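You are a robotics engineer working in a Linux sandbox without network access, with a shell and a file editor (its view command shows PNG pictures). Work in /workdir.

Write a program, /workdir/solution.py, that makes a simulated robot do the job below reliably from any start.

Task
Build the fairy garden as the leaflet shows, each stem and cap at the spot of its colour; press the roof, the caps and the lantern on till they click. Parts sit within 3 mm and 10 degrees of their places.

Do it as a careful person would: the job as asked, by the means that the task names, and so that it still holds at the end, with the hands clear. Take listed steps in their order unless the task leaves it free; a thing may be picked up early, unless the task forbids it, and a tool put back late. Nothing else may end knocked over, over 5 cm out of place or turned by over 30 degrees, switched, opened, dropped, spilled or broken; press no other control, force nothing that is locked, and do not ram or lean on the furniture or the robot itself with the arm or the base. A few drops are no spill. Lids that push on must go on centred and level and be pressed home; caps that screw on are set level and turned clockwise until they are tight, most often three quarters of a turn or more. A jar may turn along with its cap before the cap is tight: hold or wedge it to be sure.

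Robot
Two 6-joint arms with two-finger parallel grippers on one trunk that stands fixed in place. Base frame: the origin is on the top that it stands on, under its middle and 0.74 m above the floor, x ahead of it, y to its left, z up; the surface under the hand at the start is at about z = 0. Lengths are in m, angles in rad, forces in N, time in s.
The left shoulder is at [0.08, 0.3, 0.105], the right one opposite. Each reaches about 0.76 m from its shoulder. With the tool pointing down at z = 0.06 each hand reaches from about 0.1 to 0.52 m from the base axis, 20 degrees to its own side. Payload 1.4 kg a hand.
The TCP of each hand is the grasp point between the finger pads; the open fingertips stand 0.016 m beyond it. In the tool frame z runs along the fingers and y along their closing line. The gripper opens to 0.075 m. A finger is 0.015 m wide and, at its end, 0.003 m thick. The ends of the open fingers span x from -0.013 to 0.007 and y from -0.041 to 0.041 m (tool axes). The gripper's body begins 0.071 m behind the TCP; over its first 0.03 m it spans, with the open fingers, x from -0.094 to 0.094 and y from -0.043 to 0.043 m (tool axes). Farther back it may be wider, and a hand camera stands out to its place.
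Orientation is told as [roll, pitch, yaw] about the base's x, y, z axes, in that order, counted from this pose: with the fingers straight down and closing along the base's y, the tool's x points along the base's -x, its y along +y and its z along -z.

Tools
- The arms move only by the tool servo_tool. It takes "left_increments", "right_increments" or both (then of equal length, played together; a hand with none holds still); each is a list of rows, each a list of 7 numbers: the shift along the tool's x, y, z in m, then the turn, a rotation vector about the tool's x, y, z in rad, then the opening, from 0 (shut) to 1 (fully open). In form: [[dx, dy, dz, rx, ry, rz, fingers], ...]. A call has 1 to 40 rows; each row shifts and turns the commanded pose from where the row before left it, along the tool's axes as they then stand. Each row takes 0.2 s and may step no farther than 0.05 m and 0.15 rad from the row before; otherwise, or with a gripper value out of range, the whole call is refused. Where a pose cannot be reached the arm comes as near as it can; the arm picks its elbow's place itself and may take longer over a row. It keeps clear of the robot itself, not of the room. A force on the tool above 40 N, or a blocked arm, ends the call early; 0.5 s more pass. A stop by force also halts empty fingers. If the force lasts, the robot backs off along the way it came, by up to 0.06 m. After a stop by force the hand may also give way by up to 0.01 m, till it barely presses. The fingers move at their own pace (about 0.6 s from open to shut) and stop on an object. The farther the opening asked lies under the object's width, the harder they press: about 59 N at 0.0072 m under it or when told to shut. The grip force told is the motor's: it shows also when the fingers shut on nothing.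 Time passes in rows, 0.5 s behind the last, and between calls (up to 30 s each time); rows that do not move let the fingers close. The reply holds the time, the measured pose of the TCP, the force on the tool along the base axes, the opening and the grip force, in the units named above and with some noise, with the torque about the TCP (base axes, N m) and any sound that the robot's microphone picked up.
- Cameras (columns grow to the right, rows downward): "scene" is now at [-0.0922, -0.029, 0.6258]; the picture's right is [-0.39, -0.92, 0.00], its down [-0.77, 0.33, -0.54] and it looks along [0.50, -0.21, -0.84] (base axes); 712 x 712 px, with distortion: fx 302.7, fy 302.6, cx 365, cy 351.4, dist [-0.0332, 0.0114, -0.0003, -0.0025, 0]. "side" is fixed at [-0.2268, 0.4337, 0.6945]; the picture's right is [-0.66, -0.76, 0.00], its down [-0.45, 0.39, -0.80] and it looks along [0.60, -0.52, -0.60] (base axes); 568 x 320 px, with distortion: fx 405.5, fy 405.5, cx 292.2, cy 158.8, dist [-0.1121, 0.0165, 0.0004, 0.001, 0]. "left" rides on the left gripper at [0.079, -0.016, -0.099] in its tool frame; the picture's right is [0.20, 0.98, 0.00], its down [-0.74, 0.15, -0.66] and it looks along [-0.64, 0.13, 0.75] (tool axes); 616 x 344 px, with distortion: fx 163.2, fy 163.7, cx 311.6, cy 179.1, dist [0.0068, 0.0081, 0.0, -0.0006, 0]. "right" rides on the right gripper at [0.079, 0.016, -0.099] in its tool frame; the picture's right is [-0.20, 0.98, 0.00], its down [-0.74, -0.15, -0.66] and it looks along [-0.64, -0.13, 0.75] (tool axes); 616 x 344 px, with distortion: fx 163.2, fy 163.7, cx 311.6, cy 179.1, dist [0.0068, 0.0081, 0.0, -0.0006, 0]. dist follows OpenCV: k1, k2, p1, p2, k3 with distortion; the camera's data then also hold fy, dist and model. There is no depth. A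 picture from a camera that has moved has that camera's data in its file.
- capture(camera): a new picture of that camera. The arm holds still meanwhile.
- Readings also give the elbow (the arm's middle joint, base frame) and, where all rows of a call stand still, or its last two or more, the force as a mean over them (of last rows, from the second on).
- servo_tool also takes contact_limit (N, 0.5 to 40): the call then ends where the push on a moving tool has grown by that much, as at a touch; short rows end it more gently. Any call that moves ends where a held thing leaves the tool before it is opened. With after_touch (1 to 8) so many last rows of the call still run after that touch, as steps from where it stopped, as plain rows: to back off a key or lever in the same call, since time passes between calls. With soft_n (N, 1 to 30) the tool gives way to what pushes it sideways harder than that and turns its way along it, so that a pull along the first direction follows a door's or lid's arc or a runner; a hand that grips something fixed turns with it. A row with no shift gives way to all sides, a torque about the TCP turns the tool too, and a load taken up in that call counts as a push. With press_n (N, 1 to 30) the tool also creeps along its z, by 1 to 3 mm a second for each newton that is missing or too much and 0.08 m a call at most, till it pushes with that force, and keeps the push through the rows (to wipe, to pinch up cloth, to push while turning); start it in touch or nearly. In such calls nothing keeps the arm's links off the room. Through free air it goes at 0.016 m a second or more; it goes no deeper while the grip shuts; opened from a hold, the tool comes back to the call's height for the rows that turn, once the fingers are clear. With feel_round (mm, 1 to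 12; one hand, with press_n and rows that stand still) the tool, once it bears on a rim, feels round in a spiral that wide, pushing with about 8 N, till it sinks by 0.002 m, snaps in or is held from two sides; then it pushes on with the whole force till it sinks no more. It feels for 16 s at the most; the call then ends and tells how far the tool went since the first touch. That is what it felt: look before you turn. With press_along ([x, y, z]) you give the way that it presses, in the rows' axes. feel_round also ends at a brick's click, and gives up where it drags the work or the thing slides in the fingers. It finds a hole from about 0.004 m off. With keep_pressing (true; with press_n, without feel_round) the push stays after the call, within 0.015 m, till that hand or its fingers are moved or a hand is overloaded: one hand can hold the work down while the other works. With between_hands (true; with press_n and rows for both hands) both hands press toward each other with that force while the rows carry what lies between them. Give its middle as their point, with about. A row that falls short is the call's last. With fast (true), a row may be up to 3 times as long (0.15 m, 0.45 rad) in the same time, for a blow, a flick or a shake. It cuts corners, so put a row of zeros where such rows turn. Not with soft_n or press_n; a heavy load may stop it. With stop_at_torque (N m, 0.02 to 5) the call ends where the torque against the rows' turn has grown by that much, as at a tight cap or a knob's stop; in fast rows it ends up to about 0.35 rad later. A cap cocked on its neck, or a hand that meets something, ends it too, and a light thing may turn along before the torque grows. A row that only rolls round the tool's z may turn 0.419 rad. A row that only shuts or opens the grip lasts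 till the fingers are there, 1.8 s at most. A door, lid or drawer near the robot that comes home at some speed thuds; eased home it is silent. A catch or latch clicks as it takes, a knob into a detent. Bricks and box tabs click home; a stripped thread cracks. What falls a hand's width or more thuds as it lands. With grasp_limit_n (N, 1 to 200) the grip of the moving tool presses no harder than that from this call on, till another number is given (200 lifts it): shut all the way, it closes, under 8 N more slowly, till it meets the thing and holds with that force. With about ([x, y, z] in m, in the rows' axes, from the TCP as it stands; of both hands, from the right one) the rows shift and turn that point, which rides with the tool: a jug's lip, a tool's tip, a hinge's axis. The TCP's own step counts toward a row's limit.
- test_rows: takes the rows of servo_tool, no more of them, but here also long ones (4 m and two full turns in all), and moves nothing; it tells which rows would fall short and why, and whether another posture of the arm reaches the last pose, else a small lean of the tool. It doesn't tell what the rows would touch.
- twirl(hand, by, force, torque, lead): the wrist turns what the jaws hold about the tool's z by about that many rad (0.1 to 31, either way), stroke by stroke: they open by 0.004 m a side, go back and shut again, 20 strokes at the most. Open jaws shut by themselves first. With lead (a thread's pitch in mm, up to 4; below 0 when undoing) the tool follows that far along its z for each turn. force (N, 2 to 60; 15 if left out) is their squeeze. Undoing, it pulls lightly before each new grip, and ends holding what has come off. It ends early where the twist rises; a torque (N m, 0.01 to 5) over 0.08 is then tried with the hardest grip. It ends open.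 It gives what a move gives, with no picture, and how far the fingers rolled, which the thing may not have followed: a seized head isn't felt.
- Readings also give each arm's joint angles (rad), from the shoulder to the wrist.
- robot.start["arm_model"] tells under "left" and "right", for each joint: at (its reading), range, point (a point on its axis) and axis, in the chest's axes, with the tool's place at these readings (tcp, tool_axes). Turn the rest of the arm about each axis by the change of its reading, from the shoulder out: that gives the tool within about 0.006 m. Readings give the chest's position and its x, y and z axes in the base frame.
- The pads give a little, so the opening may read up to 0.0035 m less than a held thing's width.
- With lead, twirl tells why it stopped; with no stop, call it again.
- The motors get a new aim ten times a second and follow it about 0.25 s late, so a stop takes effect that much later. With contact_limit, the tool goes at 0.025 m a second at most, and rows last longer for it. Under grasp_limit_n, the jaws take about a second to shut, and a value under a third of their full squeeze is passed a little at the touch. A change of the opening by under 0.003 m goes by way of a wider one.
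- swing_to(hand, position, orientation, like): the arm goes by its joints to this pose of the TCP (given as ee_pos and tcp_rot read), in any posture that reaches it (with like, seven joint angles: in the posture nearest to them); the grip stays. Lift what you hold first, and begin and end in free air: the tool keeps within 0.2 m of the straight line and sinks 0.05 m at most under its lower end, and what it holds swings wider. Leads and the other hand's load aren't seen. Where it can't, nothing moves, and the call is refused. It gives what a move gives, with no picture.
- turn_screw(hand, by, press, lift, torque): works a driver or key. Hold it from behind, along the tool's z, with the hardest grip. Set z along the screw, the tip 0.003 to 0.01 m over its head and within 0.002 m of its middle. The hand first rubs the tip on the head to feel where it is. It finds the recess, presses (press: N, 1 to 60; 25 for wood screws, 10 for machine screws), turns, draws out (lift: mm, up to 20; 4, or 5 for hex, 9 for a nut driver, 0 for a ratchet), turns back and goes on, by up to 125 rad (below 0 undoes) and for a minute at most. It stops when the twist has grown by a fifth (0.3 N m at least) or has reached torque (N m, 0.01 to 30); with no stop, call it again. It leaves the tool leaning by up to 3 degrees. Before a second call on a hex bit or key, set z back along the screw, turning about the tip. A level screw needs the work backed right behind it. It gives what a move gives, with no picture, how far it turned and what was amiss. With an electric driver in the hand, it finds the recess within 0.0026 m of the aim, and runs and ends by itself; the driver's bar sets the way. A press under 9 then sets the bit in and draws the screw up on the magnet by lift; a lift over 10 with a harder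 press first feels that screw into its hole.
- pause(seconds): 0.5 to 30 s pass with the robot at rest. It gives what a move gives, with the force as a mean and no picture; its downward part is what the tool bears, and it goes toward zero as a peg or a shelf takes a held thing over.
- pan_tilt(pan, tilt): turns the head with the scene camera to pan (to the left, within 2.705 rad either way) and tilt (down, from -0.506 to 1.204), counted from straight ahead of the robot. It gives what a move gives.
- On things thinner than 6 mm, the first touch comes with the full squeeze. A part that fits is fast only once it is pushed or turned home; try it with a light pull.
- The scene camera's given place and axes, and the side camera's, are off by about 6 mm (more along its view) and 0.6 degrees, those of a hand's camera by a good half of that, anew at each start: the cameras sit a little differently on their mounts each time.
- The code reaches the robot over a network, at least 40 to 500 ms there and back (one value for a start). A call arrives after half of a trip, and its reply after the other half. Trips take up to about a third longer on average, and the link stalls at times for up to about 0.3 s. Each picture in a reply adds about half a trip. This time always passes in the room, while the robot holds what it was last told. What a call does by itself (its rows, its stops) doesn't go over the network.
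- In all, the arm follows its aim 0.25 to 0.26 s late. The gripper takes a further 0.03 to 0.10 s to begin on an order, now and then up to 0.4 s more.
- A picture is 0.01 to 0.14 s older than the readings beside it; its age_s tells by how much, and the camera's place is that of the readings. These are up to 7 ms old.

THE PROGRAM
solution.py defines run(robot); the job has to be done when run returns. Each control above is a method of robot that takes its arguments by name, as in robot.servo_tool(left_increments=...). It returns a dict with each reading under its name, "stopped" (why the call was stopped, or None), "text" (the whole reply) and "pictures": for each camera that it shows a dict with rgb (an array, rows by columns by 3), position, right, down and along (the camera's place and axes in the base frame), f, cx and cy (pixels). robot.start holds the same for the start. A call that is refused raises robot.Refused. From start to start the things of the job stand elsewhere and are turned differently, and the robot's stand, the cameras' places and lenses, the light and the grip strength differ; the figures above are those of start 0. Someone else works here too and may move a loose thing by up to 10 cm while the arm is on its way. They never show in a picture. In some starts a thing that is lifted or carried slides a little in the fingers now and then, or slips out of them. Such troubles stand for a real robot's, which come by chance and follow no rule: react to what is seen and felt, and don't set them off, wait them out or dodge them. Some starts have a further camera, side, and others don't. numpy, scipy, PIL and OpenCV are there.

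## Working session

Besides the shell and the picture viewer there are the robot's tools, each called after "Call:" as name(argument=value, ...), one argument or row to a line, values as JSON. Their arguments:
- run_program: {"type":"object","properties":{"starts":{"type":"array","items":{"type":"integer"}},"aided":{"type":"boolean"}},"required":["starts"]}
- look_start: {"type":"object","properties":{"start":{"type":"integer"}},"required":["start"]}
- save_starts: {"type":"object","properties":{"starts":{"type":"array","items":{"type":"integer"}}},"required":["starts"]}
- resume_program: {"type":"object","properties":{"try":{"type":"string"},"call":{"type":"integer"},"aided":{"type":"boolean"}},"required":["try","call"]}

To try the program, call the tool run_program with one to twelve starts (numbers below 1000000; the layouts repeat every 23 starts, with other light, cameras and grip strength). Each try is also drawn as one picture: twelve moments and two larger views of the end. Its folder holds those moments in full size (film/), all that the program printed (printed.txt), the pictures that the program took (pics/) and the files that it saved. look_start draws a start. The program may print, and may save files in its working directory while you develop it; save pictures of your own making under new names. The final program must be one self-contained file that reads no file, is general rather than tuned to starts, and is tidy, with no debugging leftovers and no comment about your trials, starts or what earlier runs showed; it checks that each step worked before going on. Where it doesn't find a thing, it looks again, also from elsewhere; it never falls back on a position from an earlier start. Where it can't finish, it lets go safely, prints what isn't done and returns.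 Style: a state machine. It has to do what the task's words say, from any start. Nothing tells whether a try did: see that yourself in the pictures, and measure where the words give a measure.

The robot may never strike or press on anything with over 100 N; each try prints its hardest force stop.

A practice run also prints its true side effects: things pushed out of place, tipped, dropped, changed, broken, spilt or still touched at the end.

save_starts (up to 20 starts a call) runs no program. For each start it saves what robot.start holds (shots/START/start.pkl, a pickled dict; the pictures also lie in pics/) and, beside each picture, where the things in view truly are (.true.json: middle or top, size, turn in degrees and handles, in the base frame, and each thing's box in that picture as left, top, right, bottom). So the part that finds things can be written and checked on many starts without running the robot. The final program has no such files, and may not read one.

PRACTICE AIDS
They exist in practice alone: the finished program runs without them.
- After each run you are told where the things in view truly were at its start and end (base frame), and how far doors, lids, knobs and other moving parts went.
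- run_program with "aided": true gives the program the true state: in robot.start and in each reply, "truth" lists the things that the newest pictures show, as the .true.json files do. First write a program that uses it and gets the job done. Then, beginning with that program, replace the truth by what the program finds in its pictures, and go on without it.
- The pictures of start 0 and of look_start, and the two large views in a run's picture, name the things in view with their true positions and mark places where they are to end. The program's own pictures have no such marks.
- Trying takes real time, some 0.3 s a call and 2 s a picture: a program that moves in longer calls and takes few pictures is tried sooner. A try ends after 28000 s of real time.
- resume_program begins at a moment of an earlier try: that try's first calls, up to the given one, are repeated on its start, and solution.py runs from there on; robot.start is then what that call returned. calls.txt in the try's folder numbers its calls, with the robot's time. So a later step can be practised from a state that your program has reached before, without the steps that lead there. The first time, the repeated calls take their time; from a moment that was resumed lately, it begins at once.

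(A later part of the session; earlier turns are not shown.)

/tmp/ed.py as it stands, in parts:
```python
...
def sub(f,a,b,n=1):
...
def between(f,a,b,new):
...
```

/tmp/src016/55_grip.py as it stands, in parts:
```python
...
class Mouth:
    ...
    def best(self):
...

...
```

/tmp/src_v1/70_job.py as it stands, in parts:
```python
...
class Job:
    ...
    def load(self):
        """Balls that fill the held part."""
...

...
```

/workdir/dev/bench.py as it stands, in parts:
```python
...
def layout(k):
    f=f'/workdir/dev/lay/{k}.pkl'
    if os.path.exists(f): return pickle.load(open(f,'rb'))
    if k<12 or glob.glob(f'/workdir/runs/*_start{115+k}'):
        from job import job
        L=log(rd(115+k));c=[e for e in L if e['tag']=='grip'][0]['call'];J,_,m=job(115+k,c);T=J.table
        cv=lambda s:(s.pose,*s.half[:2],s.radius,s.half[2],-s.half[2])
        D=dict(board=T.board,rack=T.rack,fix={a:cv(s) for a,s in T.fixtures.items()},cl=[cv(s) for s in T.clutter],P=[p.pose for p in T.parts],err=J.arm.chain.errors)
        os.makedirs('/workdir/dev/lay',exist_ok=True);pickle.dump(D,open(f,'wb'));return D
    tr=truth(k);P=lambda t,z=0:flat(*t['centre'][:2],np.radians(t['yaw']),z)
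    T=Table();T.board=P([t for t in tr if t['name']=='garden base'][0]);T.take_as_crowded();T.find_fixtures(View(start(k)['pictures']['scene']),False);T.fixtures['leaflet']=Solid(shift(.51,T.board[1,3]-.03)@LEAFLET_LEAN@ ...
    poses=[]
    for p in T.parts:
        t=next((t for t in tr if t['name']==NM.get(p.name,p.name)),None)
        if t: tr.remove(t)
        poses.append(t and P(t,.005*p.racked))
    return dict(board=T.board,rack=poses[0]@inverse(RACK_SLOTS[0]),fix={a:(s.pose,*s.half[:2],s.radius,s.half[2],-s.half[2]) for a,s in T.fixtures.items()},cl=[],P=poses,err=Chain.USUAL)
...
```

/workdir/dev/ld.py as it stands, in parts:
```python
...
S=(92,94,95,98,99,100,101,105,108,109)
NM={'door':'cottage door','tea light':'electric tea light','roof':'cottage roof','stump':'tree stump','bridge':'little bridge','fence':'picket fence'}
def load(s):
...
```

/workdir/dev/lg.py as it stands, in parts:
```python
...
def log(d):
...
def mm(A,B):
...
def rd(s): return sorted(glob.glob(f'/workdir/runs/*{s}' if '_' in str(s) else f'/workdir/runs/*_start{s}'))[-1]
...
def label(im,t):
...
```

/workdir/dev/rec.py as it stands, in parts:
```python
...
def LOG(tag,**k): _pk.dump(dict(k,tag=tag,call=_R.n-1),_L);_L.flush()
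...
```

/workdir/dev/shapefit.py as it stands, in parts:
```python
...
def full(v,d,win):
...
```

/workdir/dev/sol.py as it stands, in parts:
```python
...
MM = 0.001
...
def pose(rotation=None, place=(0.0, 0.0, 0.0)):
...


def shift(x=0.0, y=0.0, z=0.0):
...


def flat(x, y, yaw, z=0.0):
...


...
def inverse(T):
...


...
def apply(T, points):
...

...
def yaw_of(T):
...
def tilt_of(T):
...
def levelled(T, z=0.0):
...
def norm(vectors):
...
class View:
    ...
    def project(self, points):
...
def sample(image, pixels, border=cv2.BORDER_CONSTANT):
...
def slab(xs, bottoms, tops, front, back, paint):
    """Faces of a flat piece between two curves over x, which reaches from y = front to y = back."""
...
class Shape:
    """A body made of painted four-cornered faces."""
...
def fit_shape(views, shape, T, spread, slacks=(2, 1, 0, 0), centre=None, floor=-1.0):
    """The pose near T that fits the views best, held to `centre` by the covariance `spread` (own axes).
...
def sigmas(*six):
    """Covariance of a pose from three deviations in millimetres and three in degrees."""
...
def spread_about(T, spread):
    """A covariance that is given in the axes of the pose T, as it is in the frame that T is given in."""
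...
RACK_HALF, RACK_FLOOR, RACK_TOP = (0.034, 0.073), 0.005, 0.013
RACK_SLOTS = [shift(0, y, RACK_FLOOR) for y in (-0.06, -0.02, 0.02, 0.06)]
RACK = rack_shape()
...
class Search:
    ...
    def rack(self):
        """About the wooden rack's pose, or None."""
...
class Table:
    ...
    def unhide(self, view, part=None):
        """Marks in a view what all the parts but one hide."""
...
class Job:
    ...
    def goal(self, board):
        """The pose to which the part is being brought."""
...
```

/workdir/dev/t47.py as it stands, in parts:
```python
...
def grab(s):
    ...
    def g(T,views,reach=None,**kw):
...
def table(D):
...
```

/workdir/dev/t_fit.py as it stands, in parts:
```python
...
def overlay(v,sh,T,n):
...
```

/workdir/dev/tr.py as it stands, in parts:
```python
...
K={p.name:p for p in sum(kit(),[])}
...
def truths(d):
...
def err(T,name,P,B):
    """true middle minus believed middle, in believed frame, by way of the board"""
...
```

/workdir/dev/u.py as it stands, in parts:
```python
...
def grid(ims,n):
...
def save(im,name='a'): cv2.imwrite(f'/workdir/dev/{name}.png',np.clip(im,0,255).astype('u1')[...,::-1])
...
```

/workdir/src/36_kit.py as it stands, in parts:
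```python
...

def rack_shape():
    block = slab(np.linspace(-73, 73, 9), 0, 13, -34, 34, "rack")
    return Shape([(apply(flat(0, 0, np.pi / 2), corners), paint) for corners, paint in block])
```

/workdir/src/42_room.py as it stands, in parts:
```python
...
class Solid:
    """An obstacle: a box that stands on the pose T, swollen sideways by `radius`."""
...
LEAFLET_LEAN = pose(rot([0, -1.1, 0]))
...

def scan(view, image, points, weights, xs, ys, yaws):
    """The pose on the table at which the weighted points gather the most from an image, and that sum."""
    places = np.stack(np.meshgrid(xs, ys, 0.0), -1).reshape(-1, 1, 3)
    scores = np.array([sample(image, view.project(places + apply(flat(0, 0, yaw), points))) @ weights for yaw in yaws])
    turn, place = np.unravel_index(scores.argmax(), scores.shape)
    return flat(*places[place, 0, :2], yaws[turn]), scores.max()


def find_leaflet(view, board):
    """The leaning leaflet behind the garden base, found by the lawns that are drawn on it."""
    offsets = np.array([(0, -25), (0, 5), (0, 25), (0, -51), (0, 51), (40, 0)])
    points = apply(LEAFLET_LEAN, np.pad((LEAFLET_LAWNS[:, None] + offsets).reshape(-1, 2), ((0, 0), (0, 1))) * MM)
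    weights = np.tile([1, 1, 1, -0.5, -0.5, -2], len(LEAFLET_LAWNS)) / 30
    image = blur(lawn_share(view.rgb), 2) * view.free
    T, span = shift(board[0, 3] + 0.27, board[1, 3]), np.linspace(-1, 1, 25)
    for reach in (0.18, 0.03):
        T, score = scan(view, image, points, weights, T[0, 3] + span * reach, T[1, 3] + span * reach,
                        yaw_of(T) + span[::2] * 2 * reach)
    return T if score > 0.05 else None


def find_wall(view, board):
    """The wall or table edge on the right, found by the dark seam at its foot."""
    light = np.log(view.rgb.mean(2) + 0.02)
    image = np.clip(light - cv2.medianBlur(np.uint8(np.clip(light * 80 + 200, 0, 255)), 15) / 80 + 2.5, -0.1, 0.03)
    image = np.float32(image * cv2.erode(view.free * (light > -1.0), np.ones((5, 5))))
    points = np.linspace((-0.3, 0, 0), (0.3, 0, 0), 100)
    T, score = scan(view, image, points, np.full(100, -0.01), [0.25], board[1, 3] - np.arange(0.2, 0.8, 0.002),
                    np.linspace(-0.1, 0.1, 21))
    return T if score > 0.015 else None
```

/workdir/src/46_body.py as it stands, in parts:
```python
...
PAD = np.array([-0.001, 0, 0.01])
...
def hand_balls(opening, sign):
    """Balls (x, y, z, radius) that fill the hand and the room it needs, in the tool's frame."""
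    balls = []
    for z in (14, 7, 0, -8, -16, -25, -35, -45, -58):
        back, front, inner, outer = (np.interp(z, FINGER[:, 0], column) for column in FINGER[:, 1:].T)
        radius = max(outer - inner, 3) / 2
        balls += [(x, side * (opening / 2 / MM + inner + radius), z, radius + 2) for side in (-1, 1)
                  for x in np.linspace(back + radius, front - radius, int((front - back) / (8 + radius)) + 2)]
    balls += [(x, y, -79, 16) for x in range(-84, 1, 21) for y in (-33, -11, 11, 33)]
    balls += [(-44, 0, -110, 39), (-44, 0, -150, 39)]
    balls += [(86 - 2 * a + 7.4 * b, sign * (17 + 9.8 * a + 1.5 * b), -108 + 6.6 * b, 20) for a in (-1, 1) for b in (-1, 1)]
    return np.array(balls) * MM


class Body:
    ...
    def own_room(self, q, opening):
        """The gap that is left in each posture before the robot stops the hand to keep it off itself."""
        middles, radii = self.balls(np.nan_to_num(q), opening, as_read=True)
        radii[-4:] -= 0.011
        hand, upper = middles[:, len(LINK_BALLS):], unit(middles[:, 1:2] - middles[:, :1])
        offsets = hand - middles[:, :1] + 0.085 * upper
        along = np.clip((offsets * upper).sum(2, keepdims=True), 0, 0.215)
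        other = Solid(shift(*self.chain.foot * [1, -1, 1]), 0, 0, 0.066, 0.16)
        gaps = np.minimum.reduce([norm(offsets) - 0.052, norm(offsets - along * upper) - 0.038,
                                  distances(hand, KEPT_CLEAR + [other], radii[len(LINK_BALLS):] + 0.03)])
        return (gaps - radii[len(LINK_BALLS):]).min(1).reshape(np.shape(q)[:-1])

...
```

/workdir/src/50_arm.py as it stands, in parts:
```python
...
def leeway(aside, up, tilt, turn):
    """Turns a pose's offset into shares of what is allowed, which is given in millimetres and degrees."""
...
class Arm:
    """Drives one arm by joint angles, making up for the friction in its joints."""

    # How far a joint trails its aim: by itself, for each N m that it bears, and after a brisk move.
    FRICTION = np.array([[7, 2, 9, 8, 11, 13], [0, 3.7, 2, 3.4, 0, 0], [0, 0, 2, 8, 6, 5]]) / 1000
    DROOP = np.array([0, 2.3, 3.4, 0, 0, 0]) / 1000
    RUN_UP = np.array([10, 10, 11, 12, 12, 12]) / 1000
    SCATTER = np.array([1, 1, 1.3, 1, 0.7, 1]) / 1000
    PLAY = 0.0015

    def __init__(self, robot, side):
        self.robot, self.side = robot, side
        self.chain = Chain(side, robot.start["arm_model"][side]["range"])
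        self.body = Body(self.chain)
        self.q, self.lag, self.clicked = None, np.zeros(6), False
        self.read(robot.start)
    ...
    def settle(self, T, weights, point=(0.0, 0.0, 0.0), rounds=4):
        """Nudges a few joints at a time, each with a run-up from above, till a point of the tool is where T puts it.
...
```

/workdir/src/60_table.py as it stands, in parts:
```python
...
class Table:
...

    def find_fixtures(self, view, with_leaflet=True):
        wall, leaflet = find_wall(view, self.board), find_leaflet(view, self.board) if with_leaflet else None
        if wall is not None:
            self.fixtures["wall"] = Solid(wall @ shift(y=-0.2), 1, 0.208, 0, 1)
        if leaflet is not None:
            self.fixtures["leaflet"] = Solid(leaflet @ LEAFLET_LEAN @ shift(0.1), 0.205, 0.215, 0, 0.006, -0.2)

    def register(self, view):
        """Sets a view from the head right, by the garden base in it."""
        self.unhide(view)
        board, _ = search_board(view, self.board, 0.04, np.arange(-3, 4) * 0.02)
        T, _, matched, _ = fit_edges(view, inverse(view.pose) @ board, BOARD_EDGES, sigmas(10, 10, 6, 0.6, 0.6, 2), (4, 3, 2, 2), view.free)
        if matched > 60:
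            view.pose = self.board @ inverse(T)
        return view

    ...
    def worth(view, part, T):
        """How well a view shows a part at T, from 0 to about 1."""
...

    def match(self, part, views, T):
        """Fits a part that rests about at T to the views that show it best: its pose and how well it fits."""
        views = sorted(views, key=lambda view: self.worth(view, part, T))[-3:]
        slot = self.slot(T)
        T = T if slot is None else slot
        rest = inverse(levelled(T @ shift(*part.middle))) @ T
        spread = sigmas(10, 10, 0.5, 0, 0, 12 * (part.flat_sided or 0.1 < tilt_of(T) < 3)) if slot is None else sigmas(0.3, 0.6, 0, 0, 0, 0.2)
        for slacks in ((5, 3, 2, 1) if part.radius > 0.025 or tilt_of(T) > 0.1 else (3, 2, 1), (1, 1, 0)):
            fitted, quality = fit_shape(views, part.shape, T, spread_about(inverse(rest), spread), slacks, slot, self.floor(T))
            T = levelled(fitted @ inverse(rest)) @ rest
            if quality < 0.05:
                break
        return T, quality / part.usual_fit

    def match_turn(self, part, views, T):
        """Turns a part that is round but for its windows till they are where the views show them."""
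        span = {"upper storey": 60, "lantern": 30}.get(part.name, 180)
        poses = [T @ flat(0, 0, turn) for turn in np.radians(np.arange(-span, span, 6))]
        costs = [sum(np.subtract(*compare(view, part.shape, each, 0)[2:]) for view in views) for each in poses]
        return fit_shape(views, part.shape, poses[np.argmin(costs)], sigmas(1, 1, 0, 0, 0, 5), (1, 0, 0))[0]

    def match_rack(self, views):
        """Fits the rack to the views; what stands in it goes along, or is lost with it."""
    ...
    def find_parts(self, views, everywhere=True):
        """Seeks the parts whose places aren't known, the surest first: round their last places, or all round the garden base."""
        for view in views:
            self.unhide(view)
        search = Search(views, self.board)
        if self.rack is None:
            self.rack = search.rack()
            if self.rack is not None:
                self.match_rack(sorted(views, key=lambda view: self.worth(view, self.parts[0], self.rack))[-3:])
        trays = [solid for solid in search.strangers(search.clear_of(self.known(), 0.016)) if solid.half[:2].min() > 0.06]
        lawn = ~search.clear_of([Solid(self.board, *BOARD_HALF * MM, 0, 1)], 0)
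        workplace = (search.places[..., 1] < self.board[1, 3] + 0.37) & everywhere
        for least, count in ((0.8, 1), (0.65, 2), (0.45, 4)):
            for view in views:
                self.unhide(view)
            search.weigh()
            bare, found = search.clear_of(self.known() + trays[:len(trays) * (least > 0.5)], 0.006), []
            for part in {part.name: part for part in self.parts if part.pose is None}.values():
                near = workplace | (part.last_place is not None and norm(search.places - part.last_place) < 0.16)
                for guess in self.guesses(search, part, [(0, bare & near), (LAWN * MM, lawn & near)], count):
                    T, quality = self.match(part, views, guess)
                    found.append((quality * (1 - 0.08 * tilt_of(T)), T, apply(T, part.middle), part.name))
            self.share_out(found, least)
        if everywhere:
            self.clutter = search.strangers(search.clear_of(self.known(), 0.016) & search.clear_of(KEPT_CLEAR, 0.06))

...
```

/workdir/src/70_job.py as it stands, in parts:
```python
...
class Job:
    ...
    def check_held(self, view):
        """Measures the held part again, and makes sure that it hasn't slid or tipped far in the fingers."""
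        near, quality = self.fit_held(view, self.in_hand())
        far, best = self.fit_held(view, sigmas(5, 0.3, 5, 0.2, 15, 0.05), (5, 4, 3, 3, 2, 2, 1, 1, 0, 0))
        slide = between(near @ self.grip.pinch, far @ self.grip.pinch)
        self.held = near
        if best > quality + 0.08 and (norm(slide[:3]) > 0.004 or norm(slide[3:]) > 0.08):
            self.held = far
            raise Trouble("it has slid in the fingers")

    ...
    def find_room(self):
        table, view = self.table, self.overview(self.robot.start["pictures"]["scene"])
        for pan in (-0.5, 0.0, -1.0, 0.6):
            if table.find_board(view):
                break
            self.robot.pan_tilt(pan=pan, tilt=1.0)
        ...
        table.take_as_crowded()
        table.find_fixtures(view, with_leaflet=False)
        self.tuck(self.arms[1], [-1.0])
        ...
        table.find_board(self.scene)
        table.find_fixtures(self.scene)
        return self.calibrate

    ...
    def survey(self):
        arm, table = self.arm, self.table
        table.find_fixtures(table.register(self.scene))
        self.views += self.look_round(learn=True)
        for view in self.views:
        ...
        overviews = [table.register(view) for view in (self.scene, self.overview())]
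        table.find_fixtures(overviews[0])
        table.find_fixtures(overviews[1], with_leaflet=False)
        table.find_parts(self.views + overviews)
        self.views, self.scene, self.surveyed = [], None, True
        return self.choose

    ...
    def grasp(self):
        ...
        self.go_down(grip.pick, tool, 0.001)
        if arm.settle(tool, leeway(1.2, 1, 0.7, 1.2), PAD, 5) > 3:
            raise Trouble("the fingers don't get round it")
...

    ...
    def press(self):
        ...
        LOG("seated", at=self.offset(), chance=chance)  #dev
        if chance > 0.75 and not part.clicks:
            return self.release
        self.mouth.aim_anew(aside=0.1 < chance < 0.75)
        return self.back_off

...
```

View /workdir/dev/a.png

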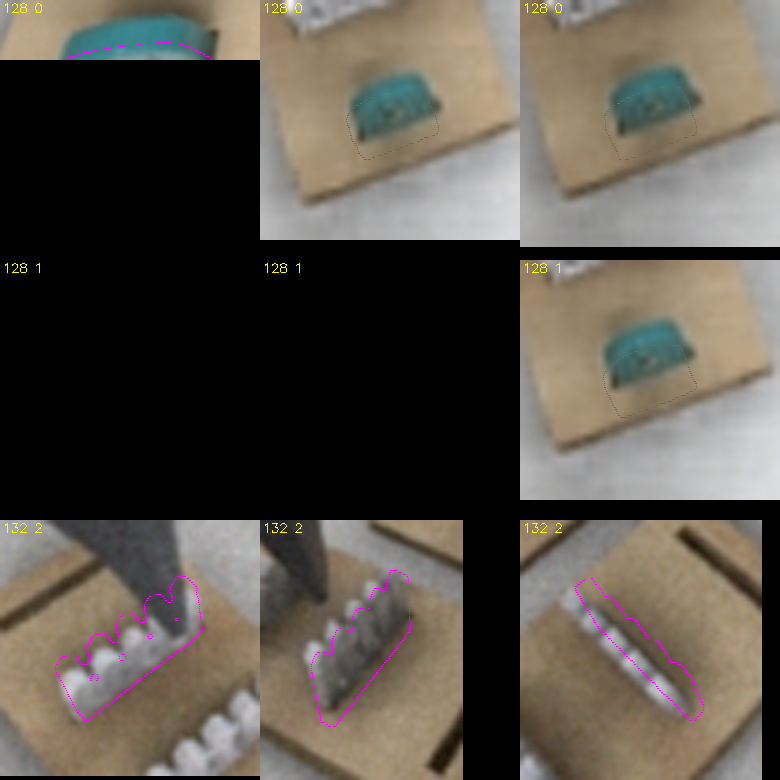

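```bash
cd /workdir/dev; export OMP_NUM_THREADS=1 OPENBLAS_NUM_THREADS=1; sed -n '1,/^class Drawing/p' ../src/34_shape.py | tail -22; cat ../src/32_paints.py; python lg.py 133 "yellow cap" stump; python tr.py 133 stump; python tr.py 133 "yellow cap"; python lg.py 129 "medium stem"; python tr.py 129 "medium stem" 0 330; python lg.py 128 "tea light"; python tr.py 128 "tea light"
```

```text
def boss(profile, radius, height, degrees):
    """A small turned body that stands out of a wall, so many degrees round from the front."""
    T = flat(0, 0, np.radians(degrees)) @ pose(rot([np.pi / 2, 0, 0]), (0, -radius, height))
    return [(apply(T, corners), paint) for corners, paint in lathe(profile, 12)]


class Shape:
    """A body made of painted four-cornered faces."""

    def __init__(self, faces, trim=()):
        corners, paints = zip(*faces, *trim)
        self.corners = np.array(corners) * MM
        self.colours = np.array([PAINTS[paint] for paint in paints], np.float32)
        self.centres = self.corners.mean(1)
        cross = np.cross(self.corners[:, 2] - self.corners[:, 0], self.corners[:, 3] - self.corners[:, 1])
        self.areas, self.normals = norm(cross) / 2, unit(cross * 1e6)
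        self.lead = np.repeat([0.0, 0.01], [len(faces), len(trim)])


class Drawing:

# Colours as they look beside the table, which counts as (1, 1, 1).
PAINTS = {
    "cream": (1.0, 0.97, 0.86), "cream inside": (0.57, 0.54, 0.45), "pink": (0.96, 0.78, 0.8),
    "pink inside": (0.51, 0.39, 0.38), "clay": (0.83, 0.48, 0.27), "clay inside": (0.4, 0.19, 0.08),
    "frame": (0.45, 0.34, 0.24), "pane": (0.74, 0.63, 0.3), "brass": (0.68, 0.53, 0.18), "stone": (0.57, 0.57, 0.58),
    "teal": (0.23, 0.57, 0.59), "white": (1.02, 1.04, 1.1), "flame": (1.03, 0.88, 0.6), "iron": (0.28, 0.29, 0.32),
    "bark": (0.45, 0.32, 0.22), "sawn": (0.96, 0.84, 0.66), "wood": (0.62, 0.46, 0.34), "rail": (0.5, 0.37, 0.27),
    "red": (0.89, 0.35, 0.34), "purple": (0.63, 0.46, 0.9), "yellow": (1.09, 0.92, 0.32), "blue": (0.33, 0.56, 0.9),
    "rack": (0.86, 0.71, 0.53), "hole": (0.2, 0.18, 0.15), "finger": (0.33, 0.33, 0.35)}

018_start133 
418 yellow cap r s-8 p-0.15 t30 r4/9 G o0.0(-0.3 0.4 -0.4|-0.5 -0.1 0.2) !426 grasp not gripped
464 yellow cap r s-9 p-0.15 t90 r4/9 G o33.5(-0.3 -1.0 -1.0|-0.2 0.1 0.2) M475 q1.07(0.3 -0.0 -0.5|0.0 0.0 -0.0) M478 q1.09(-0.3 0.0 0.1|-0.0 0.0 -0.0) L478 q1.07(-1.7 0.3 2.1|-0.0 6.6 -0.0) M483 q1.09(-0.0 -0.0 0.0|-0.0 0.0 -0.0) 6.4<-0.0,0.3> F7/0.3 F12/-0.7 F18/-2.3C V q1.13(-0.1 -0.9 -0.0|0.0 -0.0 -0.0)
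493 stump r s-14 p-0.75 t30 r4/9 STOP G o24.8(-6.0 2.9 -2.4|-0.4 -0.8 0.1) M502 q0.79(4.5 0.1 0.8|0.0 0.0 -0.0)
510 stump r s-7 p-0.30 t15 r9/8 G o25.1(0.0 -1.0 -0.5|0.1 0.1 0.2) M521 q1.06(1.2 -0.1 -0.1|-0.0 -0.0 0.0) M525 q1.01(0.5 0.0 -0.5|0.0 -0.0 -0.0) L525 q1.00(1.0 -0.1 -1.0|0.0 -0.9 -0.0) M530 q0.96(-0.1 -0.0 -0.0|0.0 -0.0 -0.0) 6.4<-0.5,0.5> F5/-0.6 M535 q0.99(-0.2 -0.0 0.1|0.0 -0.0 -0.0) S(-0.0 0.3 -0.1)c1.0 V q0.89(-0.3 -0.1 0.0|-0.0 -0.1 0.0)
495 above (array([-1.8,  1.2, -0.3]), 'tilt', 0)
502 measure (array([0.1, 3.2, 2.9]), 'tilt', 11)
512 above (array([-0.3,  1.1, -0.2]), 'tilt', 0)
521 measure (array([-1.2,  2.3, -0.1]), 'tilt', 0)
525 measure (array([-1.4, -0.1,  2.7]), 'tilt', 1)
525 measure (array([-1.9,  0. ,  3.2]), 'tilt', 1)
530 measure (array([-1.5, -0.2,  1.9]), 'tilt', 1)
531    probe [-0.4  0.5  3.6] [-3.5  2.8 -0.2] [-1.   1.2 -0. ]
535 measure (array([-1.2, -0.1,  2. ]), 'tilt', 2)
539 verify (array([ 0.2, -0.3,  0.8]), 'tilt', 0)
420 above None
466 above None
475 measure None
478 measure None
478 measure None
483 measure None
485    probe [-0.7 -0.1  0.6] [-4.4  1.4  0.6] [-1.2  1.2  0. ]
493 verify None
018_start129 
300 medium stem r s-6 p-0.15 t60 r9/9 G o12.9(0.5 -1.5 -0.9|-0.2 -0.0 0.1) M309 q1.06(0.6 0.1 -0.3|-0.0 -0.0 0.0) M313 q1.10(-1.2 0.4 0.5|-0.0 0.0 0.0) L313 q1.18(1.6 0.2 -2.4|-0.0 3.6 0.0) !313 carry it has slid in the f
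353 medium stem r s-7 p-0.15 t15 r9/9 G o12.9(0.3 1.2 -0.5|0.1 -0.3 -0.1) M364 q1.13(-0.8 0.2 -1.5|0.0 -0.0 -0.0) M367 q1.14(-2.1 0.5 1.2|0.0 0.0 -0.0) L367 q1.20(-1.0 0.4 0.0|0.0 2.5 -0.0) M373 q1.24(0.1 -0.0 0.0|-0.0 0.0 -0.0) 6.0<0.0,0.0> F5/-0.4 M381 q1.25(0.3 -0.0 0.1|-0.0 -0.0 -0.0) S(-0.1 -0.2 -0.1)c1.0 V q1.17(0.0 -0.3 -0.0|0.0 0.0 -0.0)
303 above (array([ 1.8, -3. ,  4.6]), 'tilt', 0)
309 measure (array([-1.4, -0.9,  4.9]), 'tilt', 0)
313 measure (array([ 0.4, -0.3,  4.9]), 'tilt', 0)
313 measure (array([-2.4, -0.1,  7.6]), 'tilt', 0)
018_start128 
57 tea light r s-6 p-0.15 t120 r9/9 G o32.3(0.2 -0.2 -0.4|-0.0 0.7 -0.2) M65 q0.88(3.4 0.1 -0.6|0.1 0.0 -0.0) M69 q1.13(-3.1 0.2 1.2|0.0 0.0 -0.0) L69 q1.14(-4.8 0.6 3.2|0.0 4.8 -0.0) M73 q1.13(-0.2 0.0 -0.0|0.0 0.0 0.0) 5.9<-0.1,-0.2> F5/0.2 M82 q1.04(2.5 -0.1 -0.2|-0.0 0.0 0.0) S(0.7 2.2 0.0)c0.7 5.0<3.0,4.2> F5/-0.7 F10/-1.4 M95 q1.05(0.6 -0.1 -0.5|-0.0 0.0 0.0) S(1.6 2.9 -0.6)c0.2 -2.4<3.8,4.4>t(4.2 5.4 -0.8)c0.0 5.0<0.8,2.4> F5/0.4 F10/-1.9 M117 q1.06(0.6 -0.1 -0.5|-0.0 0.0 0.0) S(1.1 3.3 -1.3)c1.0 V q1.08(0.2 -0.2 0.0|0.2 0.1 -0.0)
59 above (array([-0.1, -1.4,  7.9]), 'tilt', 0)
65 measure (array([-4.6,  1.2,  8.5]), 'tilt', 0)
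69 measure (array([-0.9,  0.4,  7.4]), 'tilt', 0)
69 measure (array([0.7, 0. , 5.5]), 'tilt', 0)
73 measure (array([-1. ,  0.8,  7.1]), 'tilt', 1)
79    probe [ 0.4 -0.9  0.1] [-6.6  0.6 -1.2] [-1.8 -0.1 -0. ]
82 measure (array([-2.9,  0.9,  7.6]), 'tilt', 1)
91    probe [ 2.1  2.2 -0.7] [-4.3  0.8  1. ] [-1.4  0.4 -0. ]
95 measure (array([-3.7,  0.8,  8.3]), 'tilt', 1)
102    probe [4.2 5.2 3.6] [-7.1  0.7  6.9] [-0.6 -0.5 -0. ]
113    probe [1.5 1.9 0.5] [-3.3  0.7 -0.3] [-1.   0.5 -0. ]
117 measure (array([-4.9,  1.1,  8.8]), 'tilt', 0)
120 verify (array([-1. ,  0.6,  7.9]), 'tilt', 0)
```

```bash
cd /workdir/dev; export OMP_NUM_THREADS=1 OPENBLAS_NUM_THREADS=1; cat > t57.py <<'E'
# chance of being home against the true height
from tr import *
rows=[]
for d in sorted(glob.glob(f'../runs/{sys.argv[1]}_*')):
    TR=truths(d)
    for e in log(d):
        t=e['tag']
        if t=='state': nm=e['name']
        if t=='sight' and e['board'] is not None: B=e['board']
        if t=='measure': M=e['T']
        if t in('seated','touch'):
            r=err(TR.get(e['call'],[]),nm,M,B)
            if r: rows.append((t,round(e['chance'],2),d[-3:],nm,(e['at']*1000).round(1),round((r[1]['foot_top_z'][0]-K[nm].goal[2,3])*1000),r[1]['tilt']))
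for r in sorted(rows,key=lambda r:r[:2]):
    if r[0]=='seated' and (r[1]<.85 or abs(r[5])>1) or r[0]=='touch' and (r[1]>.1 or r[5]<K[r[3]].lead*1000-1): print(*r)
print(len(rows))
E
python t57.py 018
```

```text
seated 0.16 137 lower storey [ 0.5 -1.5  2. ] 0 1
seated 0.18 128 tea light [ 1.6  2.9 -0.6] 0 1
seated 0.57 135 lower storey [ 1.  -0.6  1.9] 0 1
seated 0.58 128 lower storey [-0.1 -1.   2. ] 0 1
seated 0.63 130 lower storey [ 0.3 -0.6  1.9] 0 2
seated 0.67 128 tea light [0.7 2.2 0. ] 0 1
seated 0.68 127 upper storey [ 0.6 -0.7  2.1] 0 1
seated 0.7 127 lower storey [ 0.7 -1.1  1.6] 0 1
seated 0.72 130 fence [1.  0.4 1.9] 0 3
seated 0.72 145 fence [-1.6  0.1  1.9] 0 3
seated 0.73 145 lower storey [ 0.  -0.5  1.7] 0 2
seated 0.74 132 lower storey [ 0.  -1.3  1.5] 0 1
seated 0.76 135 upper storey [ 0.3 -0.6  2. ] 0 1
seated 0.79 127 tea light [0.9 0.6 0.6] 0 2
seated 0.79 128 upper storey [-0.2 -0.2  1.7] 0 1
seated 0.81 131 lower storey [ 0.4 -1.   1.2] 0 1
seated 0.81 137 upper storey [-0.4 -1.1  1.6] 0 1
seated 0.82 133 upper storey [ 0.  -0.8  1.7] 0 1
seated 0.84 136 lower storey [ 0.6 -0.8  1.1] 0 1
seated 0.9 135 bridge [ 0.  -0.9  0.9] 2 2
seated 1.0 128 bridge [ 0.4 -0.4 -0.2] 2 1
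seated 1.0 129 lamp post [ 0.1 -1.   0.4] 2 2
seated 1.0 130 stump [ 0.4 -0.   0.7] 2 2
seated 1.0 131 chimney pot [-0.1 -0.7  0.2] 2 1
seated 1.0 136 lamp post [-0.1 -0.3  0.2] 2 2
touch 0.12 130 chimney pot [0.3 0.2 7.2] 7 0
touch 0.12 132 medium stem [-0.5 -0.2  9.1] 9 1
touch 0.12 135 stump [-0.5 -1.1  8.5] 10 1
touch 0.15 129 stump [1.4 0.2 7.5] 10 1
touch 0.15 134 stump [0.3 0.3 8.4] 10 2
touch 0.16 128 fence [-1.  -0.5  5. ] 6 3
touch 0.17 136 bridge [ 0.4 -0.4  5.1] 7 1
touch 0.2 133 bridge [-0.4 -0.3  5.7] 6 1
touch 0.2 145 stump [0.6 1.2 7.8] 8 1
touch 0.21 134 door [ 0.2 -0.5  5.2] 7 1
touch 0.22 136 door [-0.2 -0.3  5.3] 7 1
touch 0.22 136 fence [-0.1 -0.6  4.7] 6 2
touch 0.23 136 fence [ 0.3 -0.7  4.5] 7 2
touch 0.27 131 lamp post [ 0.6 -0.9  7.6] 9 2
touch 0.27 132 stump [1.4 1.4 7.1] 8 0
touch 0.31 136 stump [-0.  -0.7  7.5] 10 1
touch 0.37 128 bridge [ 0.3 -0.5  4.5] 6 1
touch 0.38 137 lower storey [ 0.6 -1.5  2.2] 0 1
touch 0.46 128 fence [-0.1  0.2  4.1] 4 2
touch 0.63 145 fence [ 0.5 -0.4  3.1] 4 2
touch 0.69 137 door [-0.2  0.4  2.8] 4 2
246
```

```bash
cd /tmp; cat > e4.py <<'E'
from ed import *
sub('70_job.py','if chance > 0.75 and','if chance > 0.5 and')
sub('70_job.py','0.1 < chance < 0.75','0.1 < chance < 0.5')
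sub('70_job.py','if best > quality + 0.08 and (norm(slide[:3]) > 0.004 or norm(slide[3:]) > 0.08):','if best > quality + 0.09 and (norm(slide[:3]) > 0.005 or norm(slide[3:]) > 0.09):')
sub('70_job.py','''        if arm.settle(tool, leeway(1.2, 1, 0.7, 1.2), PAD, 5) > 3:''','''        if arm.settle(tool, leeway(1.2, 1, 0.7, 1.2), PAD, 3) > 1.8 and arm.settle(tool, leeway(2.2, 1.8, 1.3, 2.2), PAD) > 1.6:''')
sub('50_arm.py','SCATTER = np.array([1, 1, 1.3, 1, 0.7, 1])','SCATTER = np.array([1, 1, 1.6, 1, 0.7, 1])')
sub('46_body.py','''    balls += [(86 - 2''','''    balls += [(-91, side * (opening / 2 / MM + 15), -61, 11) for side in (-1, 1)]
    balls += [(86 - 2''')
sub('46_body.py','radii[-4:] -= 0.011','radii[-6:] -= 0.011')
between('36_kit.py','\ndef rack_shape',None,'''def rack_shape():
    block = slab(np.linspace(-73, 73, 13), 0, 13, -34, 34, "rack")
    slots = [face for x, half in ((-60, 12.6), (-20, 22.6), (20, 22.6), (60, 22.6))
             for face in slab([x - 3, x + 3], 13, 13.1, -half, half, "slot")]
    return Shape(*([(apply(flat(0, 0, np.pi / 2), corners), paint) for corners, paint in faces] for faces in (block, slots)))
''')
sub('32_paints.py','"hole":','"slot": (0.3, 0.23, 0.15), "hole":')
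between('60_table.py','    def match(self','    def match_turn','''    def best_for(self, part, views, T):
        """The few views that show a part at T best."""
        worths = np.array([self.worth(view, part, T) for view in views])
        return [views[i] for i in np.argsort(worths)[-3:] if worths[i] >= 0.2 * worths.max()]

    def match(self, part, views, T):
        """Fits a part that rests about at T to the views: its pose and how well it fits. In the rack it may lean."""
        views, slot, floor = self.best_for(part, views, T), self.slot(T), self.floor(T)
        if slot is not None:
            pivot = shift(z=(RACK_TOP - RACK_FLOOR) / 2)
            T, quality = fit_shape(views, part.shape, slot, spread_about(pivot, sigmas(1.2, 1.2, 0, 4, 0, 0.4)),
                                   (4, 3, 2, 1, 1, 0), floor=floor)
            return flat(*(T @ pivot)[:2, 3], yaw_of(T), RACK_FLOOR), quality / part.usual_fit
        rest = inverse(levelled(T @ shift(*part.middle))) @ T
        spread = spread_about(inverse(rest), sigmas(10, 10, 0.5, 0, 0, 12 * (part.flat_sided or 0.1 < tilt_of(T) < 3)))
        for slacks in ((5, 3, 2, 1) if part.radius > 0.025 or tilt_of(T) > 0.1 else (3, 2, 1), (1, 1, 0)):
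            fitted, quality = fit_shape(views, part.shape, T, spread, slacks, floor=floor)
            T = levelled(fitted @ inverse(rest)) @ rest
            if quality < 0.05:
                break
        return T, quality / part.usual_fit

''')
sub('60_table.py','self.match_rack(sorted(views, key=lambda view: self.worth(view, self.parts[0], self.rack))[-3:])','self.match_rack(self.best_for(self.parts[0], views, self.rack))')
between('42_room.py','def scan','def find_leaflet','''def scan(images, points, weights, xs, ys, yaws):
    """The pose on the table at which the weighted points gather the most from the views' images, and that sum."""
    places = np.stack(np.meshgrid(xs, ys, 0.0), -1).reshape(-1, 1, 3)
    scores = np.sum([[sample(image, view.project(places + apply(flat(0, 0, yaw), points))) @ weights for yaw in yaws]
                     for view, image in images.items()], 0)
    turn, place = np.unravel_index(scores.argmax(), scores.shape)
    return flat(*places[place, 0, :2], yaws[turn]), scores.max()


''')
sub('42_room.py','scan(view, image, points, weights, T[0, 3]','scan({view: image}, points, weights, T[0, 3]')
between('42_room.py','def find_wall',None,'''def seams(view):
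    """How much darker than its surroundings each pixel is."""
    light = np.log(view.rgb.mean(2) + 0.02)
    darker = np.clip(cv2.medianBlur(np.uint8(np.clip(light * 80 + 200, 0, 255)), 15) / 80 - 2.5 - light, -0.03, 0.1)
    return np.float32(darker * cv2.erode(view.free * (light > -1.0), np.ones((5, 5))))


def find_wall(views, ys):
    """The wall on the right, found by the dark seam at its foot."""
    T, score = scan({view: seams(view) for view in views}, np.linspace((-0.3, 0, 0), (0.3, 0, 0), 100), np.full(100, 0.01),
                    [0.25], ys, np.linspace(-0.1, 0.1, 21))
    return T if score > 0.015 else None
''')
between('60_table.py','    def find_fixtures','    def register','''    def place_wall(self, views, refine=False):
        ys = self.board[1, 3] - np.arange(0.2, 0.8, 0.002)
        if refine and "wall" in self.fixtures:
            ys = self.fixtures["wall"].pose[1, 3] + np.arange(0.175, 0.225, 0.001)
        wall = find_wall(views, ys)
        if wall is not None:
            self.fixtures["wall"] = Solid(wall @ shift(y=-0.2), 1, 0.206, 0, 1)

    def place_leaflet(self, view):
        leaflet = find_leaflet(view, self.board)
        if leaflet is not None:
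            self.fixtures["leaflet"] = Solid(leaflet @ LEAFLET_LEAN @ shift(0.1), 0.205, 0.215, 0, 0.006, -0.2)

''')
sub('70_job.py','table.find_fixtures(view, with_leaflet=False)','table.place_wall([view])')
sub('70_job.py','''        table.find_fixtures(self.scene)
''','''        table.place_wall([self.scene])
        table.place_leaflet(self.scene)
''')
sub('70_job.py','''        table.find_fixtures(table.register(self.scene))
''','''        table.place_wall([table.register(self.scene)])
        table.place_leaflet(self.scene)
''')
sub('70_job.py','''        table.find_fixtures(overviews[0])
        table.find_fixtures(overviews[1], with_leaflet=False)
        table.find_parts(self.views + overviews)
''','''        table.place_leaflet(overviews[0])
        table.place_wall(overviews[1:])
        table.place_wall(self.views, refine=True)
        LOG("wall", T=table.fixtures["wall"].pose if "wall" in table.fixtures else None)  #dev
        table.find_parts(self.views + overviews)
''')
E
python e4.py; cd /workdir; ./build.sh rec.py; cd dev; sed -i "s/T.find_fixtures(View(start(k)\['pictures'\]\['scene'\]),False)/T.place_wall([View(start(k)['pictures']['scene'])])/" bench.py; export OMP_NUM_THREADS=1 OPENBLAS_NUM_THREADS=1; cat > t58.py <<'E'
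from t47 import *
for s in sys.argv[1:]:
    D=grab(s)[0];T,V=table(D);tb=[t for t in pickle.load(open(rd(s)+'/rec.pkl','rb'))[3]['truth'] if t['name']=='garden base'][0]['centre']
    f=lambda:'%.3f %.2f'%(T.fixtures['wall'].pose[1,3]+.2+tb[1]-T.board[1,3],yaw_of(T.fixtures['wall'].pose)) if 'wall' in T.fixtures else None
    a=f();T.place_wall(V[:14],True);b=f()
    got=[];sol.LOG=lambda tag,**k:got.append(k)
    T.find_parts(V);print(s,a,'->',b,[(g.get('name','rack'),round(float(g['quality']),2)) for g in got if g['quality']<.75],'missing',[p.name for p in T.parts if p.pose is None],flush=True)
E
(python t58.py 115 116 117 118 119 120 121 122 123 124 125 126 128 132 127 129 > /tmp/o1 2>&1 &); python t58.py 130 131 133 134 135 136 137 145; sleep 30; cat /tmp/o1
```

```text
130 -0.692 0.00 -> -0.698 0.00 [('rack', 0.31)] missing []
131 -0.695 0.02 -> -0.697 0.00 [('rack', 0.35), ('fence', 0.63)] missing []
133 -0.796 0.00 -> -0.799 0.00 [('rack', 0.48)] missing []
134 -0.704 -0.03 -> -0.698 0.00 [('rack', 0.38)] missing []
135 -0.696 0.01 -> -0.697 0.00 [('rack', 0.36), ('short stem', 0.73)] missing []
136 -0.603 0.00 -> -0.597 0.01 [('rack', 0.41), ('fence', 0.66), ('fence', 0.63)] missing []
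137 -0.698 0.00 -> -0.698 0.00 [('rack', 0.33)] missing []
145 -0.748 0.01 -> -0.750 0.01 [('rack', 0.4), ('lantern', 0.68), ('fence', 0.54)] missing []
115 -0.597 -0.01 -> -0.595 0.00 [('rack', 0.39)] missing []
116 -0.698 0.01 -> -0.696 0.00 [('rack', 0.27), ('fence', 0.72)] missing ['door', 'fence', 'fence']
117 -0.736 0.05 -> -0.748 0.01 [('rack', 0.39)] missing []
118 -0.489 0.00 -> -0.496 -0.01 [('rack', 0.56), ('short stem', 0.7), ('fence', 0.69)] missing []
119 -0.696 0.01 -> -0.697 0.00 [('rack', 0.4), ('blue cap', 0.74)] missing []
120 -0.585 0.00 -> -0.598 0.01 [('rack', 0.47), ('blue cap', 0.69), ('fence', 0.65), ('fence', 0.53)] missing ['door']
121 -0.482 0.02 -> -0.496 0.01 [('rack', 0.4), ('fence', 0.7), ('fence', 0.67), ('fence', 0.66)] missing []
122 -0.746 0.01 -> -0.749 0.01 [('rack', 0.39), ('fence', 0.54)] missing []
123 -0.645 -0.01 -> -0.648 0.00 [('rack', 0.32), ('yellow cap', 0.49)] missing ['blue cap']
124 -0.800 -0.03 -> -0.798 -0.01 [('rack', 0.44), ('door', 0.72), ('fence', 0.49)] missing []
125 -0.696 -0.01 -> -0.697 -0.02 [('rack', 0.37)] missing []
126 -0.746 0.01 -> -0.748 0.01 [('rack', 0.48)] missing []
128 -0.802 -0.04 -> -0.798 -0.02 [('rack', 0.35), ('bridge', 0.6)] missing []
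132 -0.807 0.00 -> -0.796 0.00 [('rack', 0.33)] missing []
127 -0.698 0.01 -> -0.699 0.01 [('rack', 0.41)] missing []
129 -0.600 -0.01 -> -0.596 -0.01 [('rack', 0.38)] missing []
```

```bash
cd /workdir/dev; export OMP_NUM_THREADS=1 OPENBLAS_NUM_THREADS=1; cat > t56.py <<'E'
from t47 import *
ims=[]
for s in sys.argv[1:]:
    D=grab(s)[0];T,V=table(D);T.find_parts(V)
    tr=[t for t in pickle.load(open(rd(s)+'/rec.pkl','rb'))[3]['truth'] if t['name'] in('garden base','cottage door','picket fence')]
    print(s,'rack',T.rack[:2,3],np.degrees(yaw_of(T.rack)),'true',np.mean([t['centre'] for t in tr[1:]],0)[:2]+T.board[:2,3]-tr[0]['centre'][:2],tr[1]['yaw'])
    for p in T.parts:
        if p.racked: p.pose=None
    for v in V: T.unhide(v)
    print([round(float(T.worth(v,T.parts[0],T.rack)),2) for v in V])
    for v in T.best_for(T.parts[0],V,T.rack):
        ims.append(label(overlay(v,RACK,T.rack,300,25),f'{s} {V.index(v)}'));print(V.index(v),mm(T.rack,fit_shape([v],RACK,T.rack,sigmas(5,5,0,0,0,3),(5,5,3,2,2,1,1,0))[0]))
    for sl in range(4):
        G=T.rack@RACK_SLOTS[sl];p=T.parts[-1 if sl else 0];print('  slot',sl,'%.2f'%T.match(p,V,G)[1],[(V.index(v),round(float(T.match(p,[v],G)[1]),2)) for v in T.best_for(p,V,G)])
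save(grid(ims,3))
E
python t56.py 116 120 124
```

```text
116 rack [0.2879 0.0046] -81.09024821701823 true [0.2914 0.0081] -81.0
[0.35, 0.0, 0.37, 0.0, 0.0, 0.0, 0.0, 0.0, 0.11, 0.0, 0.0, 0.56, 0.8, 0.26, 0.46, 0.46]
15 (1.0 -1.3 -0.0|-0.0 0.0 -1.0)
11 (1.0 5.0 -0.0|0.0 -0.0 0.1)
12 (-1.9 6.7 -0.0|-0.0 -0.0 -0.5)
  slot 0 0.21 [(14, 1.06), (15, 1.15), (12, -1.12)]
  slot 1 0.72 [(15, 1.09), (11, 0.74), (12, -0.28)]
  slot 2 0.17 [(15, 0.94), (11, -0.09), (12, 0.57)]
  slot 3 0.45 [(15, 0.32), (11, 0.5), (12, 0.09)]
120 rack [0.1935 0.1138] -90.31710855865778 true [0.1907 0.1151] -90.0
[0.0, 0.0, 0.01, 0.0, 0.0, 0.0, 0.0, 0.0, 0.0, 0.0, 0.14, 0.0, 0.0, 0.86, 0.66, 0.0]
14 (0.3 -3.5 -0.0|-0.0 -0.0 0.1)
13 (-0.1 1.9 -0.0|-0.0 -0.0 -0.0)
  slot 0 0.08 [(15, -3.11), (14, 1.1), (13, 0.83)]
  slot 1 0.53 [(15, -1.11), (14, 1.09), (13, 0.9)]
  slot 2 0.83 [(0, 1.13), (14, 1.02), (13, 1.15)]
  slot 3 0.65 [(2, 0.77), (14, 0.39), (13, 0.91)]
124 rack [ 0.1906 -0.0833] -84.10159006196409 true [ 0.1866 -0.0863] -84.0
[0.0, 0.07, 0.0, 0.0, 0.0, 0.0, 0.0, 0.0, 0.0, 0.0, 0.0, 0.0, 0.74, 1.02, 0.57, 0.57]
15 (1.5 -2.4 -0.0|-0.0 0.0 -0.3)
12 (0.3 0.5 -0.0|-0.0 -0.0 0.1)
13 (-0.5 1.7 -0.0|-0.0 0.0 -0.0)
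  slot 0 0.72 [(15, 0.95), (12, 0.87), (13, 0.71)]
  slot 1 0.93 [(15, 1.05), (12, 0.99), (13, 1.14)]
  slot 2 1.15 [(15, 1.02), (12, 1.14), (13, 1.32)]
  slot 3 0.49 [(14, 0.37), (12, 0.8), (13, 0.72)]
```

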